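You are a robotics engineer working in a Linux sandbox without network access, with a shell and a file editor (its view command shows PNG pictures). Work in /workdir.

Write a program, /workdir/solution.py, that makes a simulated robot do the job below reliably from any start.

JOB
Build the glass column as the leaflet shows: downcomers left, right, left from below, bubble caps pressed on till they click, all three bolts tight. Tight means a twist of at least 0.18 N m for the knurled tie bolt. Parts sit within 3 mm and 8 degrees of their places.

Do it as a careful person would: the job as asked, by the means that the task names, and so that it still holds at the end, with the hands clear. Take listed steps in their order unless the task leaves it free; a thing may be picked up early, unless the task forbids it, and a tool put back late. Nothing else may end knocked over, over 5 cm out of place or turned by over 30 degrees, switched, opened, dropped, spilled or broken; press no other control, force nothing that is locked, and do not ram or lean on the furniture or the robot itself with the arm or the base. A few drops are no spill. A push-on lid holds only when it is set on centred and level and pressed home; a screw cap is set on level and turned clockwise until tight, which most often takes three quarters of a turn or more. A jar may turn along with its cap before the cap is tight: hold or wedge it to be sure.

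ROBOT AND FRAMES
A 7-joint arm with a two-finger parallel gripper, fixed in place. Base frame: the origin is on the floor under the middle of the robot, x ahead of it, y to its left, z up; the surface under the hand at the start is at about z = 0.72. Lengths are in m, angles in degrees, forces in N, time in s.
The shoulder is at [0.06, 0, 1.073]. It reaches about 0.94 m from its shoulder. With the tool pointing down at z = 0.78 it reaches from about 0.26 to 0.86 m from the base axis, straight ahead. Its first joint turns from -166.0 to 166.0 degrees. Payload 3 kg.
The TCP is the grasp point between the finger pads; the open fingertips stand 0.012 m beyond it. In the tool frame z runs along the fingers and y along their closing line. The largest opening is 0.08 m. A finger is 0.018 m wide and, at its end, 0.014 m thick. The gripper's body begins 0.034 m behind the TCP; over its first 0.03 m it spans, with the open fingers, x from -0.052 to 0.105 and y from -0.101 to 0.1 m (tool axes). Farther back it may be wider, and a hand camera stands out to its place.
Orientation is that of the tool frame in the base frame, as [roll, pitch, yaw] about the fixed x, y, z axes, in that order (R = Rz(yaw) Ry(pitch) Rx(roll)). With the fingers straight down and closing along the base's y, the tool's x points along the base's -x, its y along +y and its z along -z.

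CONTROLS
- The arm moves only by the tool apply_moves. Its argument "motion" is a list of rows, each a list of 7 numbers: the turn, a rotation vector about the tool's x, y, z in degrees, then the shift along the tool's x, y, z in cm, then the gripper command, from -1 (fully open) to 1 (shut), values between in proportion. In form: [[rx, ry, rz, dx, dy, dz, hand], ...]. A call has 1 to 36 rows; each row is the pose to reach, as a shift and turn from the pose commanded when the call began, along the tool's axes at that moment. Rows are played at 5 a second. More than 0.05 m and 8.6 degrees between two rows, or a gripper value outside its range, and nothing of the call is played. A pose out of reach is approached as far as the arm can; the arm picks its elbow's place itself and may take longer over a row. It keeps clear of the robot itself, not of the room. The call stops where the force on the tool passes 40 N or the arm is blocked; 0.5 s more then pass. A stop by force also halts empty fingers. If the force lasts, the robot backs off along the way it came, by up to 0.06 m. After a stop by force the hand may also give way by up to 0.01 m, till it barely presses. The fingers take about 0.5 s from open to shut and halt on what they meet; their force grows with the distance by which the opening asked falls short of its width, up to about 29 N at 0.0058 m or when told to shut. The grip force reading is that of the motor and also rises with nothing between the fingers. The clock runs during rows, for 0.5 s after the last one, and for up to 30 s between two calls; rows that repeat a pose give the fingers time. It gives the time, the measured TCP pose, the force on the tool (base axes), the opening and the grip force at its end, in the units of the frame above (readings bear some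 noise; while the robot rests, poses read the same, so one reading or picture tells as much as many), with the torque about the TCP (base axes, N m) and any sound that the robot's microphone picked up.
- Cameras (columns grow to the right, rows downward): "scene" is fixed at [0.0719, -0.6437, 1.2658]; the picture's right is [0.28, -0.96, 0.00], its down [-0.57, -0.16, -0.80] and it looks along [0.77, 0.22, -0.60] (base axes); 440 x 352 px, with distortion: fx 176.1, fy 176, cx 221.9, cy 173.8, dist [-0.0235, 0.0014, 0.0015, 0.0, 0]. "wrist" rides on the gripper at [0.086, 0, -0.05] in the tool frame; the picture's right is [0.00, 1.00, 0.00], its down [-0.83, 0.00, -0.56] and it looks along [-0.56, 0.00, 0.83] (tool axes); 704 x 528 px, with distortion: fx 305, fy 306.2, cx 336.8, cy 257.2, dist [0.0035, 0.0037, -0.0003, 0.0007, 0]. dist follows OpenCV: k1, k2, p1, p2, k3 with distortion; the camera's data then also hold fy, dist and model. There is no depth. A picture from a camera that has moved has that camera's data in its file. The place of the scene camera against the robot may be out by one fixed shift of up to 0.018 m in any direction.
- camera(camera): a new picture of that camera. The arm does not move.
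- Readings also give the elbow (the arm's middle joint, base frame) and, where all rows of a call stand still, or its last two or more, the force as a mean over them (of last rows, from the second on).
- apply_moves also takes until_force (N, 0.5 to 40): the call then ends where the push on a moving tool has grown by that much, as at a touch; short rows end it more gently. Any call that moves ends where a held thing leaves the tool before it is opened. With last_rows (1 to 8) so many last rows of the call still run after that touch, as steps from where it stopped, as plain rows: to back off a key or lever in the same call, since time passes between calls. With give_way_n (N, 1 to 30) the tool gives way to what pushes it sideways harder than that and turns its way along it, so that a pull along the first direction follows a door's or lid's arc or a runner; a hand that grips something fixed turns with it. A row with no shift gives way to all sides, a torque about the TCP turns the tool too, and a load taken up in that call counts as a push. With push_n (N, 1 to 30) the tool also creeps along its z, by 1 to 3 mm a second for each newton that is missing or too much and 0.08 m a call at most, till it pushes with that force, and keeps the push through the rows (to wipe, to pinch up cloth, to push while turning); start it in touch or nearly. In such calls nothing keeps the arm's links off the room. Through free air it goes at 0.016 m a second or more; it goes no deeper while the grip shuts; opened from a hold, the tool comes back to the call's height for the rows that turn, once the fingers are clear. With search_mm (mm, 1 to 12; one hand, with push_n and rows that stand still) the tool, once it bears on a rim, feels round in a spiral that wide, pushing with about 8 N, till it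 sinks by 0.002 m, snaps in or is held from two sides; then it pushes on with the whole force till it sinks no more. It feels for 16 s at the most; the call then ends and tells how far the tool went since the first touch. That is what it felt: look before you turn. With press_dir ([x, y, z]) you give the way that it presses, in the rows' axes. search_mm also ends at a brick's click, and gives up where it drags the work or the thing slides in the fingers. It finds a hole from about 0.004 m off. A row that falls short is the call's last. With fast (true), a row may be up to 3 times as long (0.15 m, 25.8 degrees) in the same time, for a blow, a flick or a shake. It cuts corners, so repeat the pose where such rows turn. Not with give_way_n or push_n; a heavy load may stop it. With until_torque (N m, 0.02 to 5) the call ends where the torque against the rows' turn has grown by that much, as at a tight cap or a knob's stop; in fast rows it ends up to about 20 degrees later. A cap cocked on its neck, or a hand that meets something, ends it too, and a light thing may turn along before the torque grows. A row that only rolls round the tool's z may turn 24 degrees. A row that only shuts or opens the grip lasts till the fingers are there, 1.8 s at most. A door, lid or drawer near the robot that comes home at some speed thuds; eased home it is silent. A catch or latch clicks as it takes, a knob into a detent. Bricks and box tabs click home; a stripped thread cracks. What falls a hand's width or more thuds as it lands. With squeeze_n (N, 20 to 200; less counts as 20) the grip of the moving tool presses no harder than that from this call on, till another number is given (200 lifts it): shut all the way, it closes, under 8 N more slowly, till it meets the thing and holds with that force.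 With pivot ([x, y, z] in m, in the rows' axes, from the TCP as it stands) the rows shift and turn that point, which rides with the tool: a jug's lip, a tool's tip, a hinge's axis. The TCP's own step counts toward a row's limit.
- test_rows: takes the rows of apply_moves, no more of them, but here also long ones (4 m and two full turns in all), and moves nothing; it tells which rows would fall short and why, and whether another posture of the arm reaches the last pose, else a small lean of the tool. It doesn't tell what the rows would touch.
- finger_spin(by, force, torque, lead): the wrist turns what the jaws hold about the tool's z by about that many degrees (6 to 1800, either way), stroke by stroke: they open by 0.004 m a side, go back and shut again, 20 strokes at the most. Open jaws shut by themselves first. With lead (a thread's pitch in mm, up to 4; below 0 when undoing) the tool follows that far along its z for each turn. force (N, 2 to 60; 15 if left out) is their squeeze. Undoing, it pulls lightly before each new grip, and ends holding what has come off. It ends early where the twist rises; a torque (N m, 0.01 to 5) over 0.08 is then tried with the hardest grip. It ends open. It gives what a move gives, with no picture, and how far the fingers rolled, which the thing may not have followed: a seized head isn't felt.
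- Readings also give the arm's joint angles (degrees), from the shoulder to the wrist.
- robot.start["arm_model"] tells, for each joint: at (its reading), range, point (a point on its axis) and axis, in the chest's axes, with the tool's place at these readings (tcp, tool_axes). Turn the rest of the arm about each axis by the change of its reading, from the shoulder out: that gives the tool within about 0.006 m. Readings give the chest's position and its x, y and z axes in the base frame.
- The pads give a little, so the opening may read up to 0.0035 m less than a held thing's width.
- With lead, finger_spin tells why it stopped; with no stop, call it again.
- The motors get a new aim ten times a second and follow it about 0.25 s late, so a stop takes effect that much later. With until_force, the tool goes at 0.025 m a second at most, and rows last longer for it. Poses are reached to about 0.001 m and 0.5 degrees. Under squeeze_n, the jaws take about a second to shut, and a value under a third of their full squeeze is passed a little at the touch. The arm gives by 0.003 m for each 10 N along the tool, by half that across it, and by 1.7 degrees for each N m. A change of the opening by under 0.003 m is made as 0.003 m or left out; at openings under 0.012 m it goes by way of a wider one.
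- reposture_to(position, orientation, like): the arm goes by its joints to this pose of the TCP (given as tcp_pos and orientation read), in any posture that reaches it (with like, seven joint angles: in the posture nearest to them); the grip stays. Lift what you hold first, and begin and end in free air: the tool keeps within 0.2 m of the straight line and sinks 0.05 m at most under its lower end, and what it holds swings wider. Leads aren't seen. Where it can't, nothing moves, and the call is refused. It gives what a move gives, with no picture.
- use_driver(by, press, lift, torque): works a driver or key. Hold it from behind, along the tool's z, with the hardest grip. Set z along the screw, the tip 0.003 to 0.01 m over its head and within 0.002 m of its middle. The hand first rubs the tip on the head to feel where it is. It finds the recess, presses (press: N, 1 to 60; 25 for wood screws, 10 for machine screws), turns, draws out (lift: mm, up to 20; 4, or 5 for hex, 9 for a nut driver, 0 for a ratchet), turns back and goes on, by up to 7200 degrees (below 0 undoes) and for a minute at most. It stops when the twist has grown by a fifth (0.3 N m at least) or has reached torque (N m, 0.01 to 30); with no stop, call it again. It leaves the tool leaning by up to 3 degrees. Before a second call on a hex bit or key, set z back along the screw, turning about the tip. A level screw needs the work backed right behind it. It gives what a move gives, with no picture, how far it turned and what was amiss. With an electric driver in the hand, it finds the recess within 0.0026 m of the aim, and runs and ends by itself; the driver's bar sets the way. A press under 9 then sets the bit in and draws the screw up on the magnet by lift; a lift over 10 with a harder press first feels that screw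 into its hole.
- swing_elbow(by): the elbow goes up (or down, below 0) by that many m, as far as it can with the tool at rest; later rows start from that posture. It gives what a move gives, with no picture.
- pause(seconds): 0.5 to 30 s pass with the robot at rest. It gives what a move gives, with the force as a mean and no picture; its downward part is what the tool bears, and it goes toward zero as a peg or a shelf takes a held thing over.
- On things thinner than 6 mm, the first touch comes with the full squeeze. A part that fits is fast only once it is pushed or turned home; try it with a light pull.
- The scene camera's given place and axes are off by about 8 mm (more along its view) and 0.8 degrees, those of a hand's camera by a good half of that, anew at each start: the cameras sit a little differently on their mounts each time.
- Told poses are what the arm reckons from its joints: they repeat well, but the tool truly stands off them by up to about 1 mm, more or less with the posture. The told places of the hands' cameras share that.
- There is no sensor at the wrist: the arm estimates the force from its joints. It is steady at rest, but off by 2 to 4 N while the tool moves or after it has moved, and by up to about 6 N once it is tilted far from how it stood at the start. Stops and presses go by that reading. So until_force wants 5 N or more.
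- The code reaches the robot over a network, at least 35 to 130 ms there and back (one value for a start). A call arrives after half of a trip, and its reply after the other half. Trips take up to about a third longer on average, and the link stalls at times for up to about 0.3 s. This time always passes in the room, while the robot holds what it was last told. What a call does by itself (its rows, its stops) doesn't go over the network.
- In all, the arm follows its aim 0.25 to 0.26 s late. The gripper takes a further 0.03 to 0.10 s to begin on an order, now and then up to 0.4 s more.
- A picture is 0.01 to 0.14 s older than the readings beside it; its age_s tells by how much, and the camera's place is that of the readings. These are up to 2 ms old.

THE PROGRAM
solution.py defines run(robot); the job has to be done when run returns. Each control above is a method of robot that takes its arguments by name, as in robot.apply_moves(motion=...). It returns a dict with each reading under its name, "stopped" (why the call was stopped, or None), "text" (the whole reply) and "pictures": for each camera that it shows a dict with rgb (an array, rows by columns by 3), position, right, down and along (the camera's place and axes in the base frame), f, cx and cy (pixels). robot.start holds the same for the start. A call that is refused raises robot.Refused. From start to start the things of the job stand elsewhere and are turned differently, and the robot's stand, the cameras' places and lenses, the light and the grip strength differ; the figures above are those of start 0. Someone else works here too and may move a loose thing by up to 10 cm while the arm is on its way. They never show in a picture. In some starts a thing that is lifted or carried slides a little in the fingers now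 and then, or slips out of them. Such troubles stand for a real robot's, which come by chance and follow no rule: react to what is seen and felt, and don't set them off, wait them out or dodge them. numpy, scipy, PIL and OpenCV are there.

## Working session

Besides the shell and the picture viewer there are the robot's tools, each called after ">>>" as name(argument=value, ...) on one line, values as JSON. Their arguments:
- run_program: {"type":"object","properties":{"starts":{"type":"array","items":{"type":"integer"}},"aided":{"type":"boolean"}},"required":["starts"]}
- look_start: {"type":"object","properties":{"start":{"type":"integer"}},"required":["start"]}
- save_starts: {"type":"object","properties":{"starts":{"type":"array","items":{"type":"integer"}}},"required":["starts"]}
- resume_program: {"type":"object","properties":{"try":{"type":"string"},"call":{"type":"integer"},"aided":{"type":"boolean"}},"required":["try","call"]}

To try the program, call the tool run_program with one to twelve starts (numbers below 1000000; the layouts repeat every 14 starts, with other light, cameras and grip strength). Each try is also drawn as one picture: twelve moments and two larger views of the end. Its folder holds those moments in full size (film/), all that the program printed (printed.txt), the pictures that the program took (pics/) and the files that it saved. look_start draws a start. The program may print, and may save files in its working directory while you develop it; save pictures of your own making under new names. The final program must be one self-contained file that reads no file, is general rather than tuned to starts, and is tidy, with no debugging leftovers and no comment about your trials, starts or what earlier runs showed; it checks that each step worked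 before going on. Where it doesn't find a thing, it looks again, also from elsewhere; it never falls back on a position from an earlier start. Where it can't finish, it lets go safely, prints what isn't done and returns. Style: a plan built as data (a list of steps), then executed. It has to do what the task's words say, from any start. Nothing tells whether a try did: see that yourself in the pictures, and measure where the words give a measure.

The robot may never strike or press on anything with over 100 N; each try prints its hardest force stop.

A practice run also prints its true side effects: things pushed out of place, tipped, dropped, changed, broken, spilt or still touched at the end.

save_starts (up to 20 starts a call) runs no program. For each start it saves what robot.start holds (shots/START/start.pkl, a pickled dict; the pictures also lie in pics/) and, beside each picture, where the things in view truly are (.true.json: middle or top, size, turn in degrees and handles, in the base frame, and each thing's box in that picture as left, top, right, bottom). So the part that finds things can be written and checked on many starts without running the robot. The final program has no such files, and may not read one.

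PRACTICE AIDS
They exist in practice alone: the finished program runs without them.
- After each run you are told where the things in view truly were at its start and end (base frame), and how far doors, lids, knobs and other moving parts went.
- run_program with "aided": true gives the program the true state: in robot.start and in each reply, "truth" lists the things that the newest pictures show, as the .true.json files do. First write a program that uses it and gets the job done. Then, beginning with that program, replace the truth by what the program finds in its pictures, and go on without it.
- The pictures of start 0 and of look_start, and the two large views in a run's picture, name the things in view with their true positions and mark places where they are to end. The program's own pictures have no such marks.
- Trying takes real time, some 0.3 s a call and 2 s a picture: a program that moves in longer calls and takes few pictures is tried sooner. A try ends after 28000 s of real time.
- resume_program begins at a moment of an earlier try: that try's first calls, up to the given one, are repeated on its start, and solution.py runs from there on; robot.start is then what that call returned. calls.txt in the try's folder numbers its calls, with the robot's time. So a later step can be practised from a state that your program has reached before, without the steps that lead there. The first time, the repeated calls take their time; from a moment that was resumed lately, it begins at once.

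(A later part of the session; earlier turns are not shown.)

>>> run_program(starts=[7001,7002,7003,7004,7005,7006,7007,7008,7009,7010])

```text
start 7001: the program ran to its end; ended at 1308 s after 786 calls; force stops 1, the hardest at 40 N; side effects: none; picture: runs/056_start7001/film.png
truly, at the start (base frame, m): sight glass middle [0.769, 0.495, 0.749], turned 77.0 degrees; bubble plate middle [0.77, 0.28, 0.75], turned 90.0 degrees; brass downcomer middle [0.595, -0.04, 0.75], turned -90.0 degrees; sight glass middle [0.765, 0.38, 0.749], turned -90.0 degrees; bubble plate middle [0.68, 0.28, 0.75], turned -90.0 degrees; brass downcomer middle [0.595, -0.095, 0.75], turned -90.0 degrees; sight glass middle [0.654, 0.527, 0.749], turned 134.0 degrees; bubble plate middle [0.59, 0.28, 0.75], turned 90.0 degrees; brass downcomer middle [0.595, -0.15, 0.75], turned -90.0 degrees; sight glass middle [0.64, 0.424, 0.749], turned -154.0 degrees; three-lobed head flange middle [0.648, -0.235, 0.757], turned -90.0 degrees; dial thermometer middle [0.812, 0.043, 0.751], turned -88.0 degrees; bubble cap middle [0.749, -0.011, 0.741], turned -17.0 degrees; bubble cap middle [0.64, -0.094, 0.741], turned -168.0 degrees; bubble cap middle [0.738, -0.177, 0.741], turned -37.0 degrees; knurled tie bolt middle [0.77, -0.05, 0.821], turned -90.0 degrees
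truly, at the end (base frame, m): sight glass middle [0.641, 0.11, 0.842], turned 121.0 degrees; bubble plate middle [0.64, 0.11, 0.865], turned 89.0 degrees; sight glass middle [0.64, 0.11, 0.769], turned -106.0 degrees; bubble plate middle [0.641, 0.11, 0.792], turned 88.0 degrees; bubble plate middle [0.641, 0.109, 0.829], turned -91.0 degrees; sight glass middle [0.641, 0.11, 0.806], turned -169.0 degrees; three-lobed head flange middle [0.653, 0.11, 0.909], turned -91.0 degrees; dial thermometer middle [0.641, 0.11, 0.926], turned -87.0 degrees; knurled tie bolt middle [0.692, 0.11, 0.828], turned 142.0 degrees; knurled tie bolt middle [0.614, 0.155, 0.828], turned -162.0 degrees; knurled tie bolt middle [0.614, 0.065, 0.828], turned 167.0 degrees; column foot middle [0.645, 0.11, 0.744], turned -90.0 degrees; column kit board middle [0.67, 0.11, 0.748], turned -90.0 degrees
find the foot
find the parts
fit glass 1
fit plate 1
fit downcomer 1
fit cap 1
fit glass 2
fit plate 2
fit downcomer 2
fit cap 2
fit glass 3
fit plate 3
fit downcomer 3
fit cap 3
fit glass 4
fit flange
fit bolt 1
fit bolt 2
fit bolt 3
screw bolt 1 in
screw bolt 2 in
screw bolt 3 in
tighten the bolts
fit the thermometer
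the column is built

start 7002: the program ran to its end; ended at 1268 s after 844 calls; force stops 0; side effects: none; picture: runs/056_start7002/film.png
truly, at the start (base frame, m): sight glass middle [0.904, -0.207, 0.749], turned -37.0 degrees; bubble plate middle [0.742, -0.346, 0.75], turned 45.0 degrees; brass downcomer middle [0.392, -0.449, 0.75], turned -135.0 degrees; sight glass middle [0.825, -0.284, 0.749], turned -114.0 degrees; bubble plate middle [0.679, -0.283, 0.75], turned -135.0 degrees; brass downcomer middle [0.354, -0.488, 0.75], turned -135.0 degrees; sight glass middle [0.785, -0.092, 0.749], turned -75.0 degrees; bubble plate middle [0.615, -0.219, 0.75], turned 45.0 degrees; brass downcomer middle [0.315, -0.527, 0.75], turned -135.0 degrees; sight glass middle [0.739, -0.202, 0.749], turned -135.0 degrees; three-lobed head flange middle [0.292, -0.624, 0.757], turned -135.0 degrees; dial thermometer middle [0.676, -0.158, 0.751], turned -51.0 degrees; bubble cap middle [0.435, -0.491, 0.741], turned -135.0 degrees; bubble cap middle [0.396, -0.53, 0.741], turned -135.0 degrees; bubble cap middle [0.357, -0.569, 0.741], turned -135.0 degrees; knurled tie bolt middle [0.509, -0.58, 0.821], turned -135.0 degrees
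truly, at the end (base frame, m): sight glass middle [0.531, -0.375, 0.88], turned -143.0 degrees; sight glass middle [0.531, -0.375, 0.806], turned -69.0 degrees; bubble plate middle [0.53, -0.375, 0.792], turned 45.0 degrees; sight glass middle [0.53, -0.374, 0.843], turned -121.0 degrees; bubble plate middle [0.531, -0.375, 0.829], turned -135.0 degrees; sight glass middle [0.53, -0.374, 0.769], turned -151.0 degrees; three-lobed head flange middle [0.54, -0.384, 0.91], turned -135.0 degrees; dial thermometer middle [0.531, -0.375, 0.927], turned -133.0 degrees; knurled tie bolt middle [0.567, -0.412, 0.828], turned -142.0 degrees; knurled tie bolt middle [0.543, -0.325, 0.828], turned -92.0 degrees; knurled tie bolt middle [0.48, -0.388, 0.828], turned -141.0 degrees; column foot middle [0.533, -0.378, 0.744], turned -135.0 degrees; column kit board middle [0.552, -0.396, 0.748], turned -135.0 degrees
find the foot
find the parts
fit glass 1
fit plate 1
fit downcomer 1
  stopped in row 4: the held thing left the tool
fit downcomer 1
fit cap 1
fit glass 2
fit plate 2
  the plate does not sit as it should
fit plate 2
fit downcomer 2
fit cap 2
fit glass 3
fit plate 3
fit downcomer 3
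fit cap 3
fit glass 4
fit flange
  stopped in row 4: the held thing left the tool
fit flange
fit bolt 1
fit bolt 2
fit bolt 3
screw bolt 1 in
screw bolt 2 in
screw bolt 3 in
tighten the bolts
fit the thermometer
the column is built

start 7003: the program ran to its end; ended at 1130 s after 727 calls; force stops 0; side effects: none; picture: runs/056_start7003/film.png
truly, at the start (base frame, m): sight glass middle [0.79, 0.495, 0.749], turned 127.0 degrees; bubble plate middle [0.77, 0.28, 0.75], turned 90.0 degrees; brass downcomer middle [0.595, -0.04, 0.75], turned -90.0 degrees; sight glass middle [0.765, 0.38, 0.749], turned -90.0 degrees; bubble plate middle [0.68, 0.28, 0.75], turned -90.0 degrees; brass downcomer middle [0.599, -0.081, 0.75], turned 13.0 degrees; sight glass middle [0.674, 0.518, 0.749], turned 71.0 degrees; bubble plate middle [0.59, 0.28, 0.75], turned 90.0 degrees; brass downcomer middle [0.595, -0.15, 0.75], turned -90.0 degrees; sight glass middle [0.624, 0.407, 0.749], turned 131.0 degrees; three-lobed head flange middle [0.648, -0.235, 0.757], turned -90.0 degrees; dial thermometer middle [0.709, -0.115, 0.751], turned -138.0 degrees; bubble cap middle [0.629, -0.033, 0.741], turned 24.0 degrees; bubble cap middle [0.655, -0.095, 0.741], turned -90.0 degrees; bubble cap middle [0.655, -0.15, 0.741], turned -90.0 degrees; knurled tie bolt middle [0.77, -0.05, 0.821], turned -90.0 degrees
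truly, at the end (base frame, m): sight glass middle [0.64, 0.111, 0.88], turned 7.0 degrees; bubble plate middle [0.64, 0.112, 0.866], turned 90.0 degrees; sight glass middle [0.64, 0.111, 0.806], turned -50.0 degrees; bubble plate middle [0.64, 0.111, 0.792], turned 90.0 degrees; sight glass middle [0.64, 0.111, 0.843], turned 101.0 degrees; bubble plate middle [0.64, 0.111, 0.829], turned -90.0 degrees; sight glass middle [0.64, 0.111, 0.769], turned 115.0 degrees; three-lobed head flange middle [0.653, 0.111, 0.91], turned -90.0 degrees; dial thermometer middle [0.64, 0.111, 0.927], turned -87.0 degrees; knurled tie bolt middle [0.692, 0.11, 0.828], turned -119.0 degrees; knurled tie bolt middle [0.614, 0.156, 0.828], turned -75.0 degrees; knurled tie bolt middle [0.613, 0.065, 0.828], turned -108.0 degrees; column foot middle [0.645, 0.11, 0.744], turned -90.0 degrees; column kit board middle [0.67, 0.11, 0.748], turned -90.0 degrees; column leaflet middle [0.945, 0.39, 0.853], turned -90.0 degrees
find the foot
find the parts
fit glass 1
  the glass is no longer where it was
fit glass 1
fit plate 1
fit downcomer 1
fit cap 1
fit glass 2
fit plate 2
fit downcomer 2
fit cap 2
fit glass 3
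fit plate 3
fit downcomer 3
fit cap 3
fit glass 4
fit flange
fit bolt 1
fit bolt 2
fit bolt 3
screw bolt 1 in
screw bolt 2 in
screw bolt 3 in
tighten the bolts
fit the thermometer
the column is built

start 7004: the program ran to its end; ended at 1083 s after 709 calls; force stops 0; side effects: none; picture: runs/056_start7004/film.png
truly, at the start (base frame, m): sight glass middle [0.742, 0.518, 0.749], turned -44.0 degrees; bubble plate middle [0.77, 0.28, 0.75], turned 90.0 degrees; brass downcomer middle [0.613, 0.0, 0.748], turned 178.0 degrees; sight glass middle [0.765, 0.38, 0.749], turned -90.0 degrees; bubble plate middle [0.68, 0.28, 0.75], turned -90.0 degrees; brass downcomer middle [0.595, -0.095, 0.75], turned -90.0 degrees; sight glass middle [0.639, 0.478, 0.749], turned 125.0 degrees; bubble plate middle [0.59, 0.28, 0.75], turned 90.0 degrees; brass downcomer middle [0.595, -0.15, 0.75], turned -90.0 degrees; sight glass middle [0.685, 0.384, 0.749], turned 83.0 degrees; three-lobed head flange middle [0.648, -0.235, 0.757], turned -90.0 degrees; dial thermometer middle [0.53, 0.029, 0.751], turned 16.0 degrees; bubble cap middle [0.707, -0.011, 0.741], turned -80.0 degrees; bubble cap middle [0.655, -0.095, 0.741], turned -90.0 degrees; bubble cap middle [0.655, -0.15, 0.741], turned -90.0 degrees; knurled tie bolt middle [0.77, -0.05, 0.821], turned -90.0 degrees
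truly, at the end (base frame, m): sight glass middle [0.64, 0.109, 0.806], turned -75.0 degrees; bubble plate middle [0.64, 0.109, 0.792], turned 90.0 degrees; sight glass middle [0.64, 0.108, 0.843], turned 124.0 degrees; sight glass middle [0.64, 0.109, 0.769], turned 53.0 degrees; three-lobed head flange middle [0.653, 0.11, 0.91], turned -90.0 degrees; dial thermometer middle [0.64, 0.109, 0.927], turned -87.0 degrees; knurled tie bolt middle [0.692, 0.109, 0.828], turned -120.0 degrees; knurled tie bolt middle [0.614, 0.154, 0.828], turned -51.0 degrees; knurled tie bolt middle [0.614, 0.064, 0.828], turned -79.0 degrees; column foot middle [0.645, 0.109, 0.744], turned -90.0 degrees; column kit board middle [0.67, 0.11, 0.748], turned -90.0 degrees
find the foot
find the parts
fit glass 1
fit plate 1
fit downcomer 1
fit cap 1
fit glass 2
fit plate 2
fit downcomer 2
fit cap 2
fit glass 3
fit plate 3
fit downcomer 3
fit cap 3
fit glass 4
fit flange
fit bolt 1
fit bolt 2
fit bolt 3
screw bolt 1 in
screw bolt 2 in
screw bolt 3 in
tighten the bolts
fit the thermometer
the column is built

start 7005: the program ran to its end; ended at 1099 s after 720 calls; force stops 0; side effects: none; picture: runs/056_start7005/film.png
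truly, at the start (base frame, m): sight glass middle [0.796, 0.472, 0.749], turned 0.0 degrees; bubble plate middle [0.77, 0.28, 0.75], turned 90.0 degrees; brass downcomer middle [0.595, -0.04, 0.75], turned -90.0 degrees; sight glass middle [0.765, 0.38, 0.749], turned -90.0 degrees; bubble plate middle [0.68, 0.28, 0.75], turned -90.0 degrees; brass downcomer middle [0.595, -0.095, 0.75], turned -90.0 degrees; sight glass middle [0.682, 0.485, 0.749], turned -55.0 degrees; bubble plate middle [0.59, 0.28, 0.75], turned 90.0 degrees; brass downcomer middle [0.595, -0.15, 0.75], turned -90.0 degrees; sight glass middle [0.611, 0.365, 0.749], turned 73.0 degrees; three-lobed head flange middle [0.648, -0.235, 0.757], turned -90.0 degrees; dial thermometer middle [0.804, 0.059, 0.751], turned -67.0 degrees; bubble cap middle [0.716, -0.008, 0.741], turned 49.0 degrees; bubble cap middle [0.627, -0.092, 0.741], turned -78.0 degrees; bubble cap middle [0.655, -0.15, 0.741], turned -90.0 degrees; knurled tie bolt middle [0.77, -0.05, 0.821], turned -90.0 degrees
truly, at the end (base frame, m): sight glass middle [0.64, 0.11, 0.88], turned -121.0 degrees; bubble plate middle [0.64, 0.111, 0.866], turned 89.0 degrees; sight glass middle [0.639, 0.11, 0.806], turned -75.0 degrees; bubble plate middle [0.64, 0.11, 0.792], turned 89.0 degrees; sight glass middle [0.64, 0.111, 0.843], turned -145.0 degrees; bubble plate middle [0.64, 0.111, 0.829], turned -90.0 degrees; sight glass middle [0.64, 0.11, 0.769], turned 58.0 degrees; three-lobed head flange middle [0.653, 0.11, 0.91], turned -91.0 degrees; dial thermometer middle [0.64, 0.11, 0.927], turned -86.0 degrees; knurled tie bolt middle [0.692, 0.11, 0.828], turned -135.0 degrees; knurled tie bolt middle [0.614, 0.155,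 0.828], turned -53.0 degrees; knurled tie bolt middle [0.614, 0.065, 0.828], turned -104.0 degrees; column foot middle [0.645, 0.11, 0.744], turned -90.0 degrees; column kit board middle [0.67, 0.11, 0.748], turned -90.0 degrees
find the foot
find the parts
fit glass 1
fit plate 1
fit downcomer 1
fit cap 1
fit glass 2
fit plate 2
fit downcomer 2
fit cap 2
fit glass 3
fit plate 3
fit downcomer 3
fit cap 3
fit glass 4
fit flange
fit bolt 1
fit bolt 2
fit bolt 3
screw bolt 1 in
screw bolt 2 in
screw bolt 3 in
tighten the bolts
fit the thermometer
the column is built

start 7006: the program ran to its end; ended at 1184 s after 750 calls; force stops 0; side effects: none; picture: runs/056_start7006/film.png
truly, at the start (base frame, m): sight glass middle [0.806, -0.276, 0.749], turned -135.0 degrees; bubble plate middle [0.672, -0.417, 0.75], turned 45.0 degrees; brass downcomer middle [0.322, -0.52, 0.75], turned -135.0 degrees; sight glass middle [0.748, -0.359, 0.749], turned -137.0 degrees; bubble plate middle [0.608, -0.354, 0.75], turned -135.0 degrees; brass downcomer middle [0.283, -0.559, 0.75], turned -135.0 degrees; sight glass middle [0.733, -0.172, 0.749], turned 176.0 degrees; bubble plate middle [0.544, -0.29, 0.75], turned 45.0 degrees; brass downcomer middle [0.244, -0.598, 0.75], turned -135.0 degrees; sight glass middle [0.642, -0.256, 0.749], turned 108.0 degrees; three-lobed head flange middle [0.221, -0.695, 0.757], turned -135.0 degrees; dial thermometer middle [0.504, -0.609, 0.751], turned 27.0 degrees; bubble cap middle [0.424, -0.585, 0.741], turned 85.0 degrees; bubble cap middle [0.325, -0.601, 0.741], turned -135.0 degrees; bubble cap middle [0.282, -0.622, 0.741], turned -78.0 degrees; knurled tie bolt middle [0.438, -0.651, 0.821],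 turned -135.0 degrees
truly, at the end (base frame, m): sight glass middle [0.46, -0.446, 0.843], turned -90.0 degrees; sight glass middle [0.46, -0.446, 0.806], turned 178.0 degrees; bubble plate middle [0.46, -0.446, 0.829], turned -135.0 degrees; sight glass middle [0.46, -0.446, 0.88], turned 84.0 degrees; bubble plate middle [0.46, -0.446, 0.792], turned 45.0 degrees; sight glass middle [0.46, -0.446, 0.769], turned 93.0 degrees; three-lobed head flange middle [0.469, -0.455, 0.91], turned -135.0 degrees; dial thermometer middle [0.46, -0.446, 0.927], turned -132.0 degrees; knurled tie bolt middle [0.496, -0.482, 0.828], turned -168.0 degrees; knurled tie bolt middle [0.473, -0.395, 0.828], turned -68.0 degrees; knurled tie bolt middle [0.409, -0.459, 0.828], turned -102.0 degrees; column foot middle [0.463, -0.449, 0.744], turned -135.0 degrees; column kit board middle [0.481, -0.467, 0.748], turned -135.0 degrees
find the foot
find the parts
fit glass 1
fit plate 1
fit downcomer 1
fit cap 1
fit glass 2
fit plate 2
fit downcomer 2
fit cap 2
fit glass 3
fit plate 3
fit downcomer 3
fit cap 3
fit glass 4
fit flange
fit bolt 1
fit bolt 2
fit bolt 3
screw bolt 1 in
screw bolt 2 in
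screw bolt 3 in
tighten the bolts
fit the thermometer
the column is built

start 7007: the program ran to its end; ended at 1455 s after 888 calls; force stops 0; side effects: none; picture: runs/056_start7007/film.png
truly, at the start (base frame, m): sight glass middle [0.753, 0.518, 0.749], turned 17.0 degrees; bubble plate middle [0.77, 0.28, 0.75], turned 90.0 degrees; brass downcomer middle [0.595, -0.04, 0.75], turned -90.0 degrees; sight glass middle [0.776, 0.373, 0.749], turned 28.0 degrees; bubble plate middle [0.68, 0.28, 0.75], turned -90.0 degrees; brass downcomer middle [0.595, -0.095, 0.75], turned -90.0 degrees; sight glass middle [0.631, 0.49, 0.749], turned -16.0 degrees; bubble plate middle [0.59, 0.28, 0.75], turned 90.0 degrees; brass downcomer middle [0.595, -0.15, 0.75], turned -90.0 degrees; sight glass middle [0.674, 0.386, 0.749], turned -36.0 degrees; three-lobed head flange middle [0.648, -0.235, 0.757], turned -90.0 degrees; dial thermometer middle [0.802, 0.112, 0.752], turned -3.0 degrees; bubble cap middle [0.626, -0.055, 0.741], turned -92.0 degrees; bubble cap middle [0.655, -0.095, 0.741], turned -90.0 degrees; bubble cap middle [0.655, -0.15, 0.741], turned -90.0 degrees; knurled tie bolt middle [0.77, -0.05, 0.821], turned -90.0 degrees
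truly, at the end (base frame, m): sight glass middle [0.641, 0.109, 0.88], turned -104.0 degrees; bubble plate middle [0.641, 0.109, 0.866], turned 89.0 degrees; sight glass middle [0.641, 0.109, 0.806], turned 57.0 degrees; bubble plate middle [0.64, 0.109, 0.792], turned 90.0 degrees; sight glass middle [0.641, 0.109, 0.843], turned -92.0 degrees; bubble plate middle [0.641, 0.109, 0.829], turned -91.0 degrees; sight glass middle [0.641, 0.11, 0.769], turned -52.0 degrees; three-lobed head flange middle [0.653, 0.11, 0.91], turned -91.0 degrees; dial thermometer middle [0.64, 0.109, 0.927], turned -88.0 degrees; knurled tie bolt middle [0.692, 0.11, 0.828], turned -91.0 degrees; knurled tie bolt middle [0.614, 0.155, 0.828], turned -46.0 degrees; knurled tie bolt middle [0.614, 0.065, 0.828], turned -89.0 degrees; column foot middle [0.645, 0.11, 0.744], turned -90.0 degrees; column kit board middle [0.67, 0.11, 0.748], turned -90.0 degrees
find the foot
find the parts
fit glass 1
  stopped in row 9: the held thing left the tool
  the glass is not to be seen in its place
fit glass 1
fit plate 1
fit downcomer 1
fit cap 1
fit glass 2
fit plate 2
  stopped in row 4: the held thing left the tool
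fit plate 2
fit downcomer 2
fit cap 2
fit glass 3
fit plate 3
fit downcomer 3
fit cap 3
fit glass 4
fit flange
  stopped in row 5: the held thing left the tool
fit flange
fit bolt 1
fit bolt 2
fit bolt 3
screw bolt 1 in
screw bolt 2 in
screw bolt 3 in
tighten the bolts
fit the thermometer
the column is built

start 7008: the program ran to its end; ended at 1379 s after 888 calls; force stops 0; side effects: none; picture: runs/056_start7008/film.png
truly, at the start (base frame, m): sight glass middle [0.806, -0.276, 0.749], turned -135.0 degrees; bubble plate middle [0.672, -0.417, 0.75], turned 45.0 degrees; brass downcomer middle [0.322, -0.52, 0.75], turned -135.0 degrees; sight glass middle [0.739, -0.343, 0.749], turned -135.0 degrees; bubble plate middle [0.608, -0.354, 0.75], turned -135.0 degrees; brass downcomer middle [0.283, -0.559, 0.75], turned -135.0 degrees; sight glass middle [0.73, -0.182, 0.749], turned 35.0 degrees; bubble plate middle [0.544, -0.29, 0.75], turned 45.0 degrees; sight glass middle [0.637, -0.248, 0.749], turned 7.0 degrees; three-lobed head flange middle [0.221, -0.695, 0.757], turned -135.0 degrees; dial thermometer middle [0.573, -0.512, 0.751], turned 47.0 degrees; bubble cap middle [0.372, -0.547, 0.741], turned -47.0 degrees; bubble cap middle [0.325, -0.601, 0.741], turned -135.0 degrees; bubble cap middle [0.279, -0.614, 0.741], turned 69.0 degrees; knurled tie bolt middle [0.438, -0.651, 0.821], turned -135.0 degrees; knurled tie bolt middle [0.378, -0.711, 0.821], turned -135.0 degrees
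truly, at the end (base frame, m): sight glass middle [0.46, -0.446, 0.806], turned -166.0 degrees; bubble plate middle [0.46, -0.445, 0.829], turned -135.0 degrees; sight glass middle [0.46, -0.445, 0.843], turned -40.0 degrees; bubble plate middle [0.46, -0.445, 0.792], turned 44.0 degrees; sight glass middle [0.46, -0.446, 0.769], turned -8.0 degrees; three-lobed head flange middle [0.469, -0.454, 0.91], turned -135.0 degrees; dial thermometer middle [0.46, -0.445, 0.927], turned -132.0 degrees; knurled tie bolt middle [0.496, -0.482, 0.828], turned -152.0 degrees; knurled tie bolt middle [0.473, -0.395, 0.828], turned -165.0 degrees; knurled tie bolt middle [0.409, -0.459, 0.828], turned -112.0 degrees; column foot middle [0.463, -0.449, 0.744], turned -135.0 degrees; column kit board middle [0.481, -0.467, 0.748], turned -135.0 degrees
find the foot
find the parts
fit glass 1
fit plate 1
fit downcomer 1
fit cap 1
fit glass 2
fit plate 2
  the plate does not sit as it should
fit plate 2
fit downcomer 2
fit cap 2
fit glass 3
fit plate 3
  stopped in row 4: the held thing left the tool
fit plate 3
fit downcomer 3
fit cap 3
  the cap is no longer where it was
fit cap 3
fit glass 4
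fit flange
  stopped in row 4: the held thing left the tool
fit flange
fit bolt 1
fit bolt 2
fit bolt 3
screw bolt 1 in
screw bolt 2 in
screw bolt 3 in
tighten the bolts
fit the thermometer
the column is built

start 7009: the program ran to its end; ended at 1007 s after 504 calls; force stops 0; side effects: none; picture: runs/056_start7009/film.png
truly, at the start (base frame, m): sight glass middle [0.872, -0.262, 0.746], turned 35.0 degrees; bubble plate middle [0.672, -0.417, 0.75], turned 45.0 degrees; sight glass middle [0.739, -0.343, 0.749], turned -135.0 degrees; bubble plate middle [0.608, -0.354, 0.75], turned -135.0 degrees; sight glass middle [0.752, -0.161, 0.749], turned -76.0 degrees; bubble plate middle [0.544, -0.29, 0.75], turned 45.0 degrees; sight glass middle [0.668, -0.272, 0.749], turned -135.0 degrees; three-lobed head flange middle [0.221, -0.695, 0.757], turned -135.0 degrees; dial thermometer middle [0.575, -0.576, 0.751], turned 156.0 degrees; bubble cap middle [0.364, -0.562, 0.741], turned -135.0 degrees; bubble cap middle [0.325, -0.601, 0.741], turned -135.0 degrees; bubble cap middle [0.286, -0.64, 0.741], turned -135.0 degrees; knurled tie bolt middle [0.438, -0.651, 0.821], turned -135.0 degrees; knurled tie bolt middle [0.378, -0.711, 0.821], turned -135.0 degrees; knurled tie bolt middle [0.318, -0.771, 0.821], turned -135.0 degrees
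truly, at the end (base frame, m): sight glass middle [0.872, -0.262, 0.745], turned 35.0 degrees; bubble plate middle [0.567, -0.444, 0.758], turned 160.0 degrees; sight glass middle [0.459, -0.446, 0.806], turned -165.0 degrees; bubble plate middle [0.459, -0.446, 0.792], turned 45.0 degrees; brass downcomer middle [0.446, -0.459, 0.826], turned -98.0 degrees; sight glass middle [0.458, -0.446, 0.843], turned -121.0 degrees; bubble plate middle [0.458, -0.446, 0.829], turned -135.0 degrees; brass downcomer middle [0.244, -0.598, 0.75], turned -135.0 degrees; sight glass middle [0.459, -0.446, 0.769], turned -150.0 degrees; three-lobed head flange middle [0.221, -0.695, 0.757], turned -135.0 degrees; dial thermometer middle [0.575, -0.576, 0.751], turned 156.0 degrees; bubble cap middle [0.458, -0.446, 0.836], turned -74.0 degrees; bubble cap middle [0.286, -0.64, 0.741], turned -135.0 degrees; knurled tie bolt middle [0.438, -0.651, 0.821], turned -135.0 degrees; knurled tie bolt middle [0.378, -0.711, 0.821], turned -135.0 degrees; knurled tie bolt middle [0.318, -0.771, 0.821], turned -135.0 degrees
find the foot
  out of reach, approached as far as the arm can
find the foot
find the parts
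fit glass 1
fit plate 1
fit downcomer 1
fit cap 1
fit glass 2
fit plate 2
fit downcomer 2
fit cap 2
fit glass 3
fit plate 3
  stopped in row 11: the held thing left the tool
  the plate is not to be seen in its place
fit plate 3
  no plate is to be seen
fit plate 3
  no plate is to be seen
fit plate 3
  no plate is to be seen
fit plate 3
  no plate is to be seen
fit plate 3
  no plate is to be seen
not done: fit plate 3, fit downcomer 3, fit cap 3, fit glass 4, fit flange, fit bolt 1, fit bolt 2, fit bolt 3, screw bolt 1 in, screw bolt 2 in, screw bolt 3 in, tighten the bolts, fit the thermometer

start 7010: the program ran to its end; ended at 1119 s after 711 calls; force stops 0; side effects: none; picture: runs/056_start7010/film.png
truly, at the start (base frame, m): sight glass middle [0.789, 0.501, 0.749], turned -177.0 degrees; bubble plate middle [0.77, 0.28, 0.75], turned 90.0 degrees; brass downcomer middle [0.595, -0.04, 0.75], turned -90.0 degrees; sight glass middle [0.765, 0.38, 0.749], turned -90.0 degrees; bubble plate middle [0.68, 0.28, 0.75], turned -90.0 degrees; brass downcomer middle [0.595, -0.095, 0.75], turned -90.0 degrees; sight glass middle [0.619, 0.471, 0.749], turned -109.0 degrees; bubble plate middle [0.59, 0.28, 0.75], turned 90.0 degrees; brass downcomer middle [0.595, -0.15, 0.75], turned -90.0 degrees; sight glass middle [0.647, 0.361, 0.749], turned -105.0 degrees; three-lobed head flange middle [0.648, -0.235, 0.757], turned -90.0 degrees; dial thermometer middle [0.806, 0.164, 0.751], turned -47.0 degrees; bubble cap middle [0.747, -0.007, 0.741], turned -103.0 degrees; bubble cap middle [0.655, -0.095, 0.741], turned -90.0 degrees; bubble cap middle [0.655, -0.15, 0.741], turned -90.0 degrees; knurled tie bolt middle [0.77, -0.05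, 0.821], turned -90.0 degrees
truly, at the end (base frame, m): sight glass middle [0.64, 0.109, 0.88], turned 62.0 degrees; bubble plate middle [0.641, 0.109, 0.866], turned 88.0 degrees; sight glass middle [0.64, 0.109, 0.806], turned -46.0 degrees; bubble plate middle [0.64, 0.109, 0.792], turned 89.0 degrees; sight glass middle [0.641, 0.11, 0.843], turned -140.0 degrees; bubble plate middle [0.64, 0.109, 0.829], turned -91.0 degrees; sight glass middle [0.64, 0.11, 0.769], turned -121.0 degrees; three-lobed head flange middle [0.653, 0.11, 0.91], turned -91.0 degrees; dial thermometer middle [0.641, 0.11, 0.927], turned -87.0 degrees; knurled tie bolt middle [0.692, 0.109, 0.828], turned -122.0 degrees; knurled tie bolt middle [0.614, 0.155, 0.828], turned -51.0 degrees; knurled tie bolt middle [0.614, 0.065, 0.828], turned -75.0 degrees; column foot middle [0.645, 0.11, 0.744], turned -90.0 degrees; column kit board middle [0.67, 0.11, 0.748], turned -90.0 degrees
find the foot
find the parts
fit glass 1
fit plate 1
fit downcomer 1
fit cap 1
fit glass 2
fit plate 2
fit downcomer 2
fit cap 2
fit glass 3
fit plate 3
fit downcomer 3
fit cap 3
fit glass 4
fit flange
fit bolt 1
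fit bolt 2
fit bolt 3
screw bolt 1 in
screw bolt 2 in
screw bolt 3 in
tighten the bolts
fit the thermometer
the column is built
```

```bash
cd /workdir; grep -n -i "force" runs/056_start7001/calls.txt | grep -vi until_force | head -5; sed -n 1,3p runs/056_start7001/calls.txt | cut -c1-200; python - <<'EOF'
import glob,os,cv2,numpy as np
def pics(s): return sorted(glob.glob(f'runs/056_start{s}/pics/*_wrist.png'),key=lambda f:int(os.path.basename(f).split('_')[0]))
ims=[]
for s,i in [(s,-1) for s in (7001,7002,7003,7004,7005,7006,7007,7008,7010)]+[(7009,-5),(7009,-6),(7009,-10)]:
    im=cv2.resize(cv2.imread(pics(s)[i]),(440,330)); cv2.putText(im,str(s),(5,20),0,.7,(255,0,255),2); ims.append(im)
cv2.imwrite('/tmp/o.png',np.vstack([np.hstack(ims[i:i+4]) for i in (0,4,8)]))
EOF
```

```text
1 0.1 s camera
2 3.8 s apply_moves
3 4.9 s reposture_to
```

View /tmp/o.png

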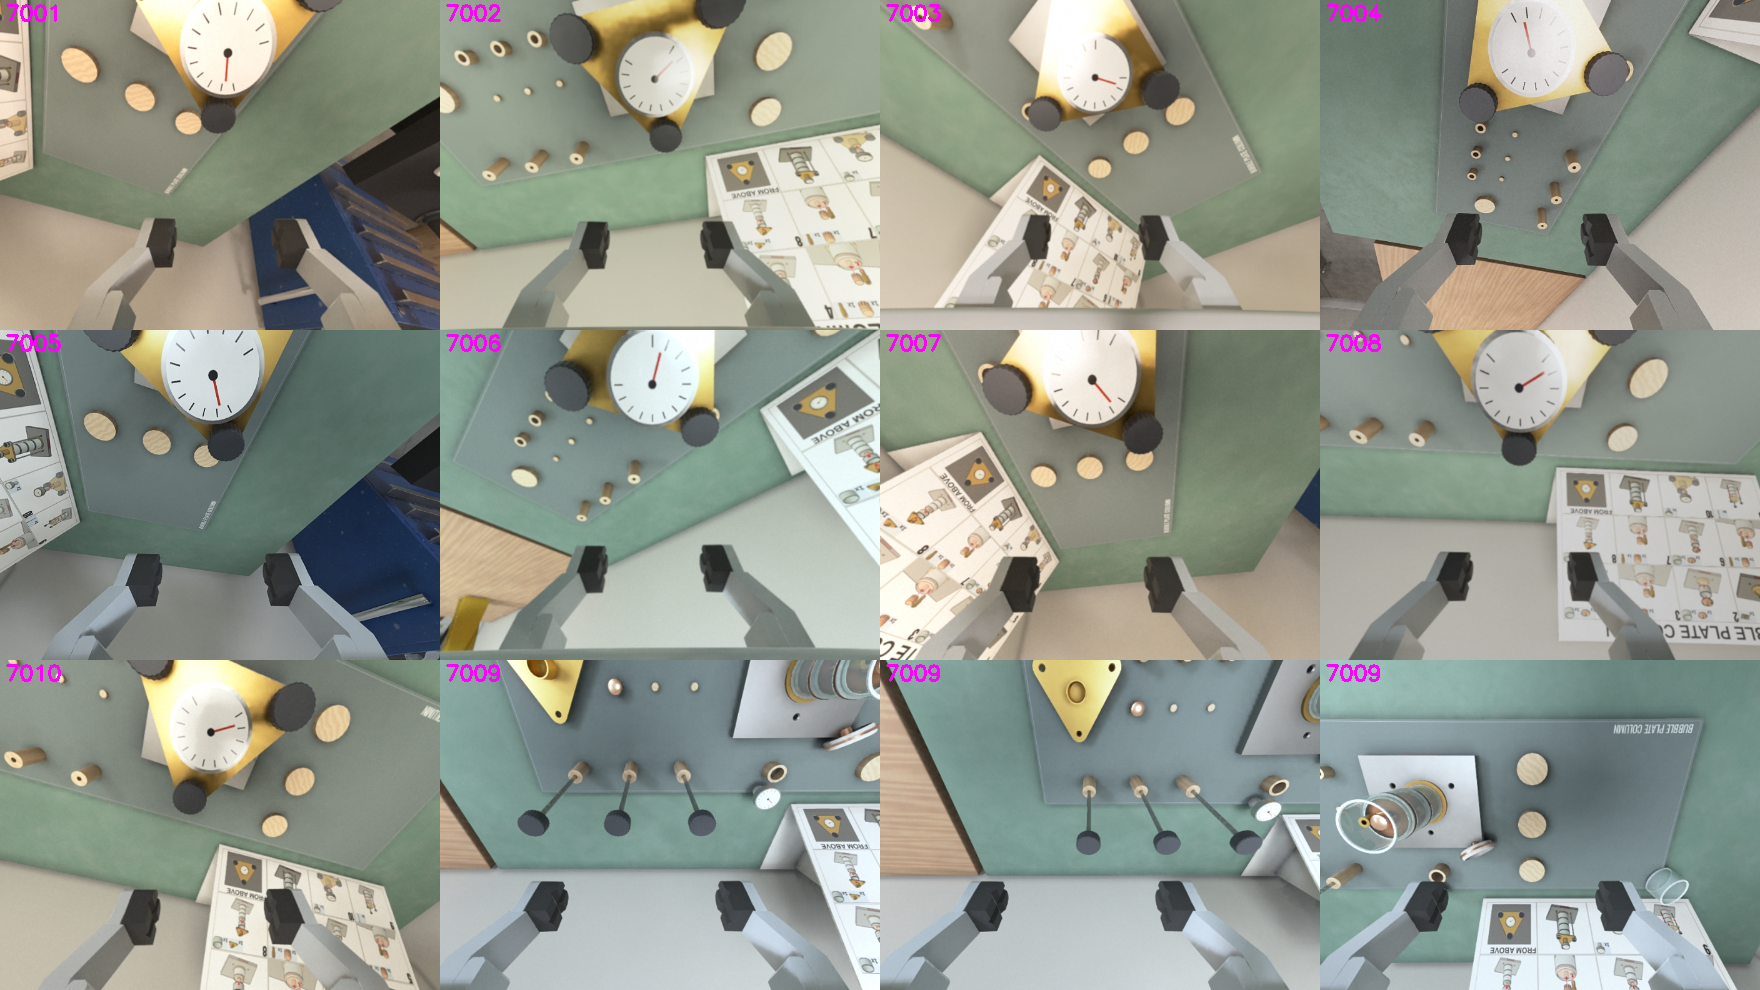

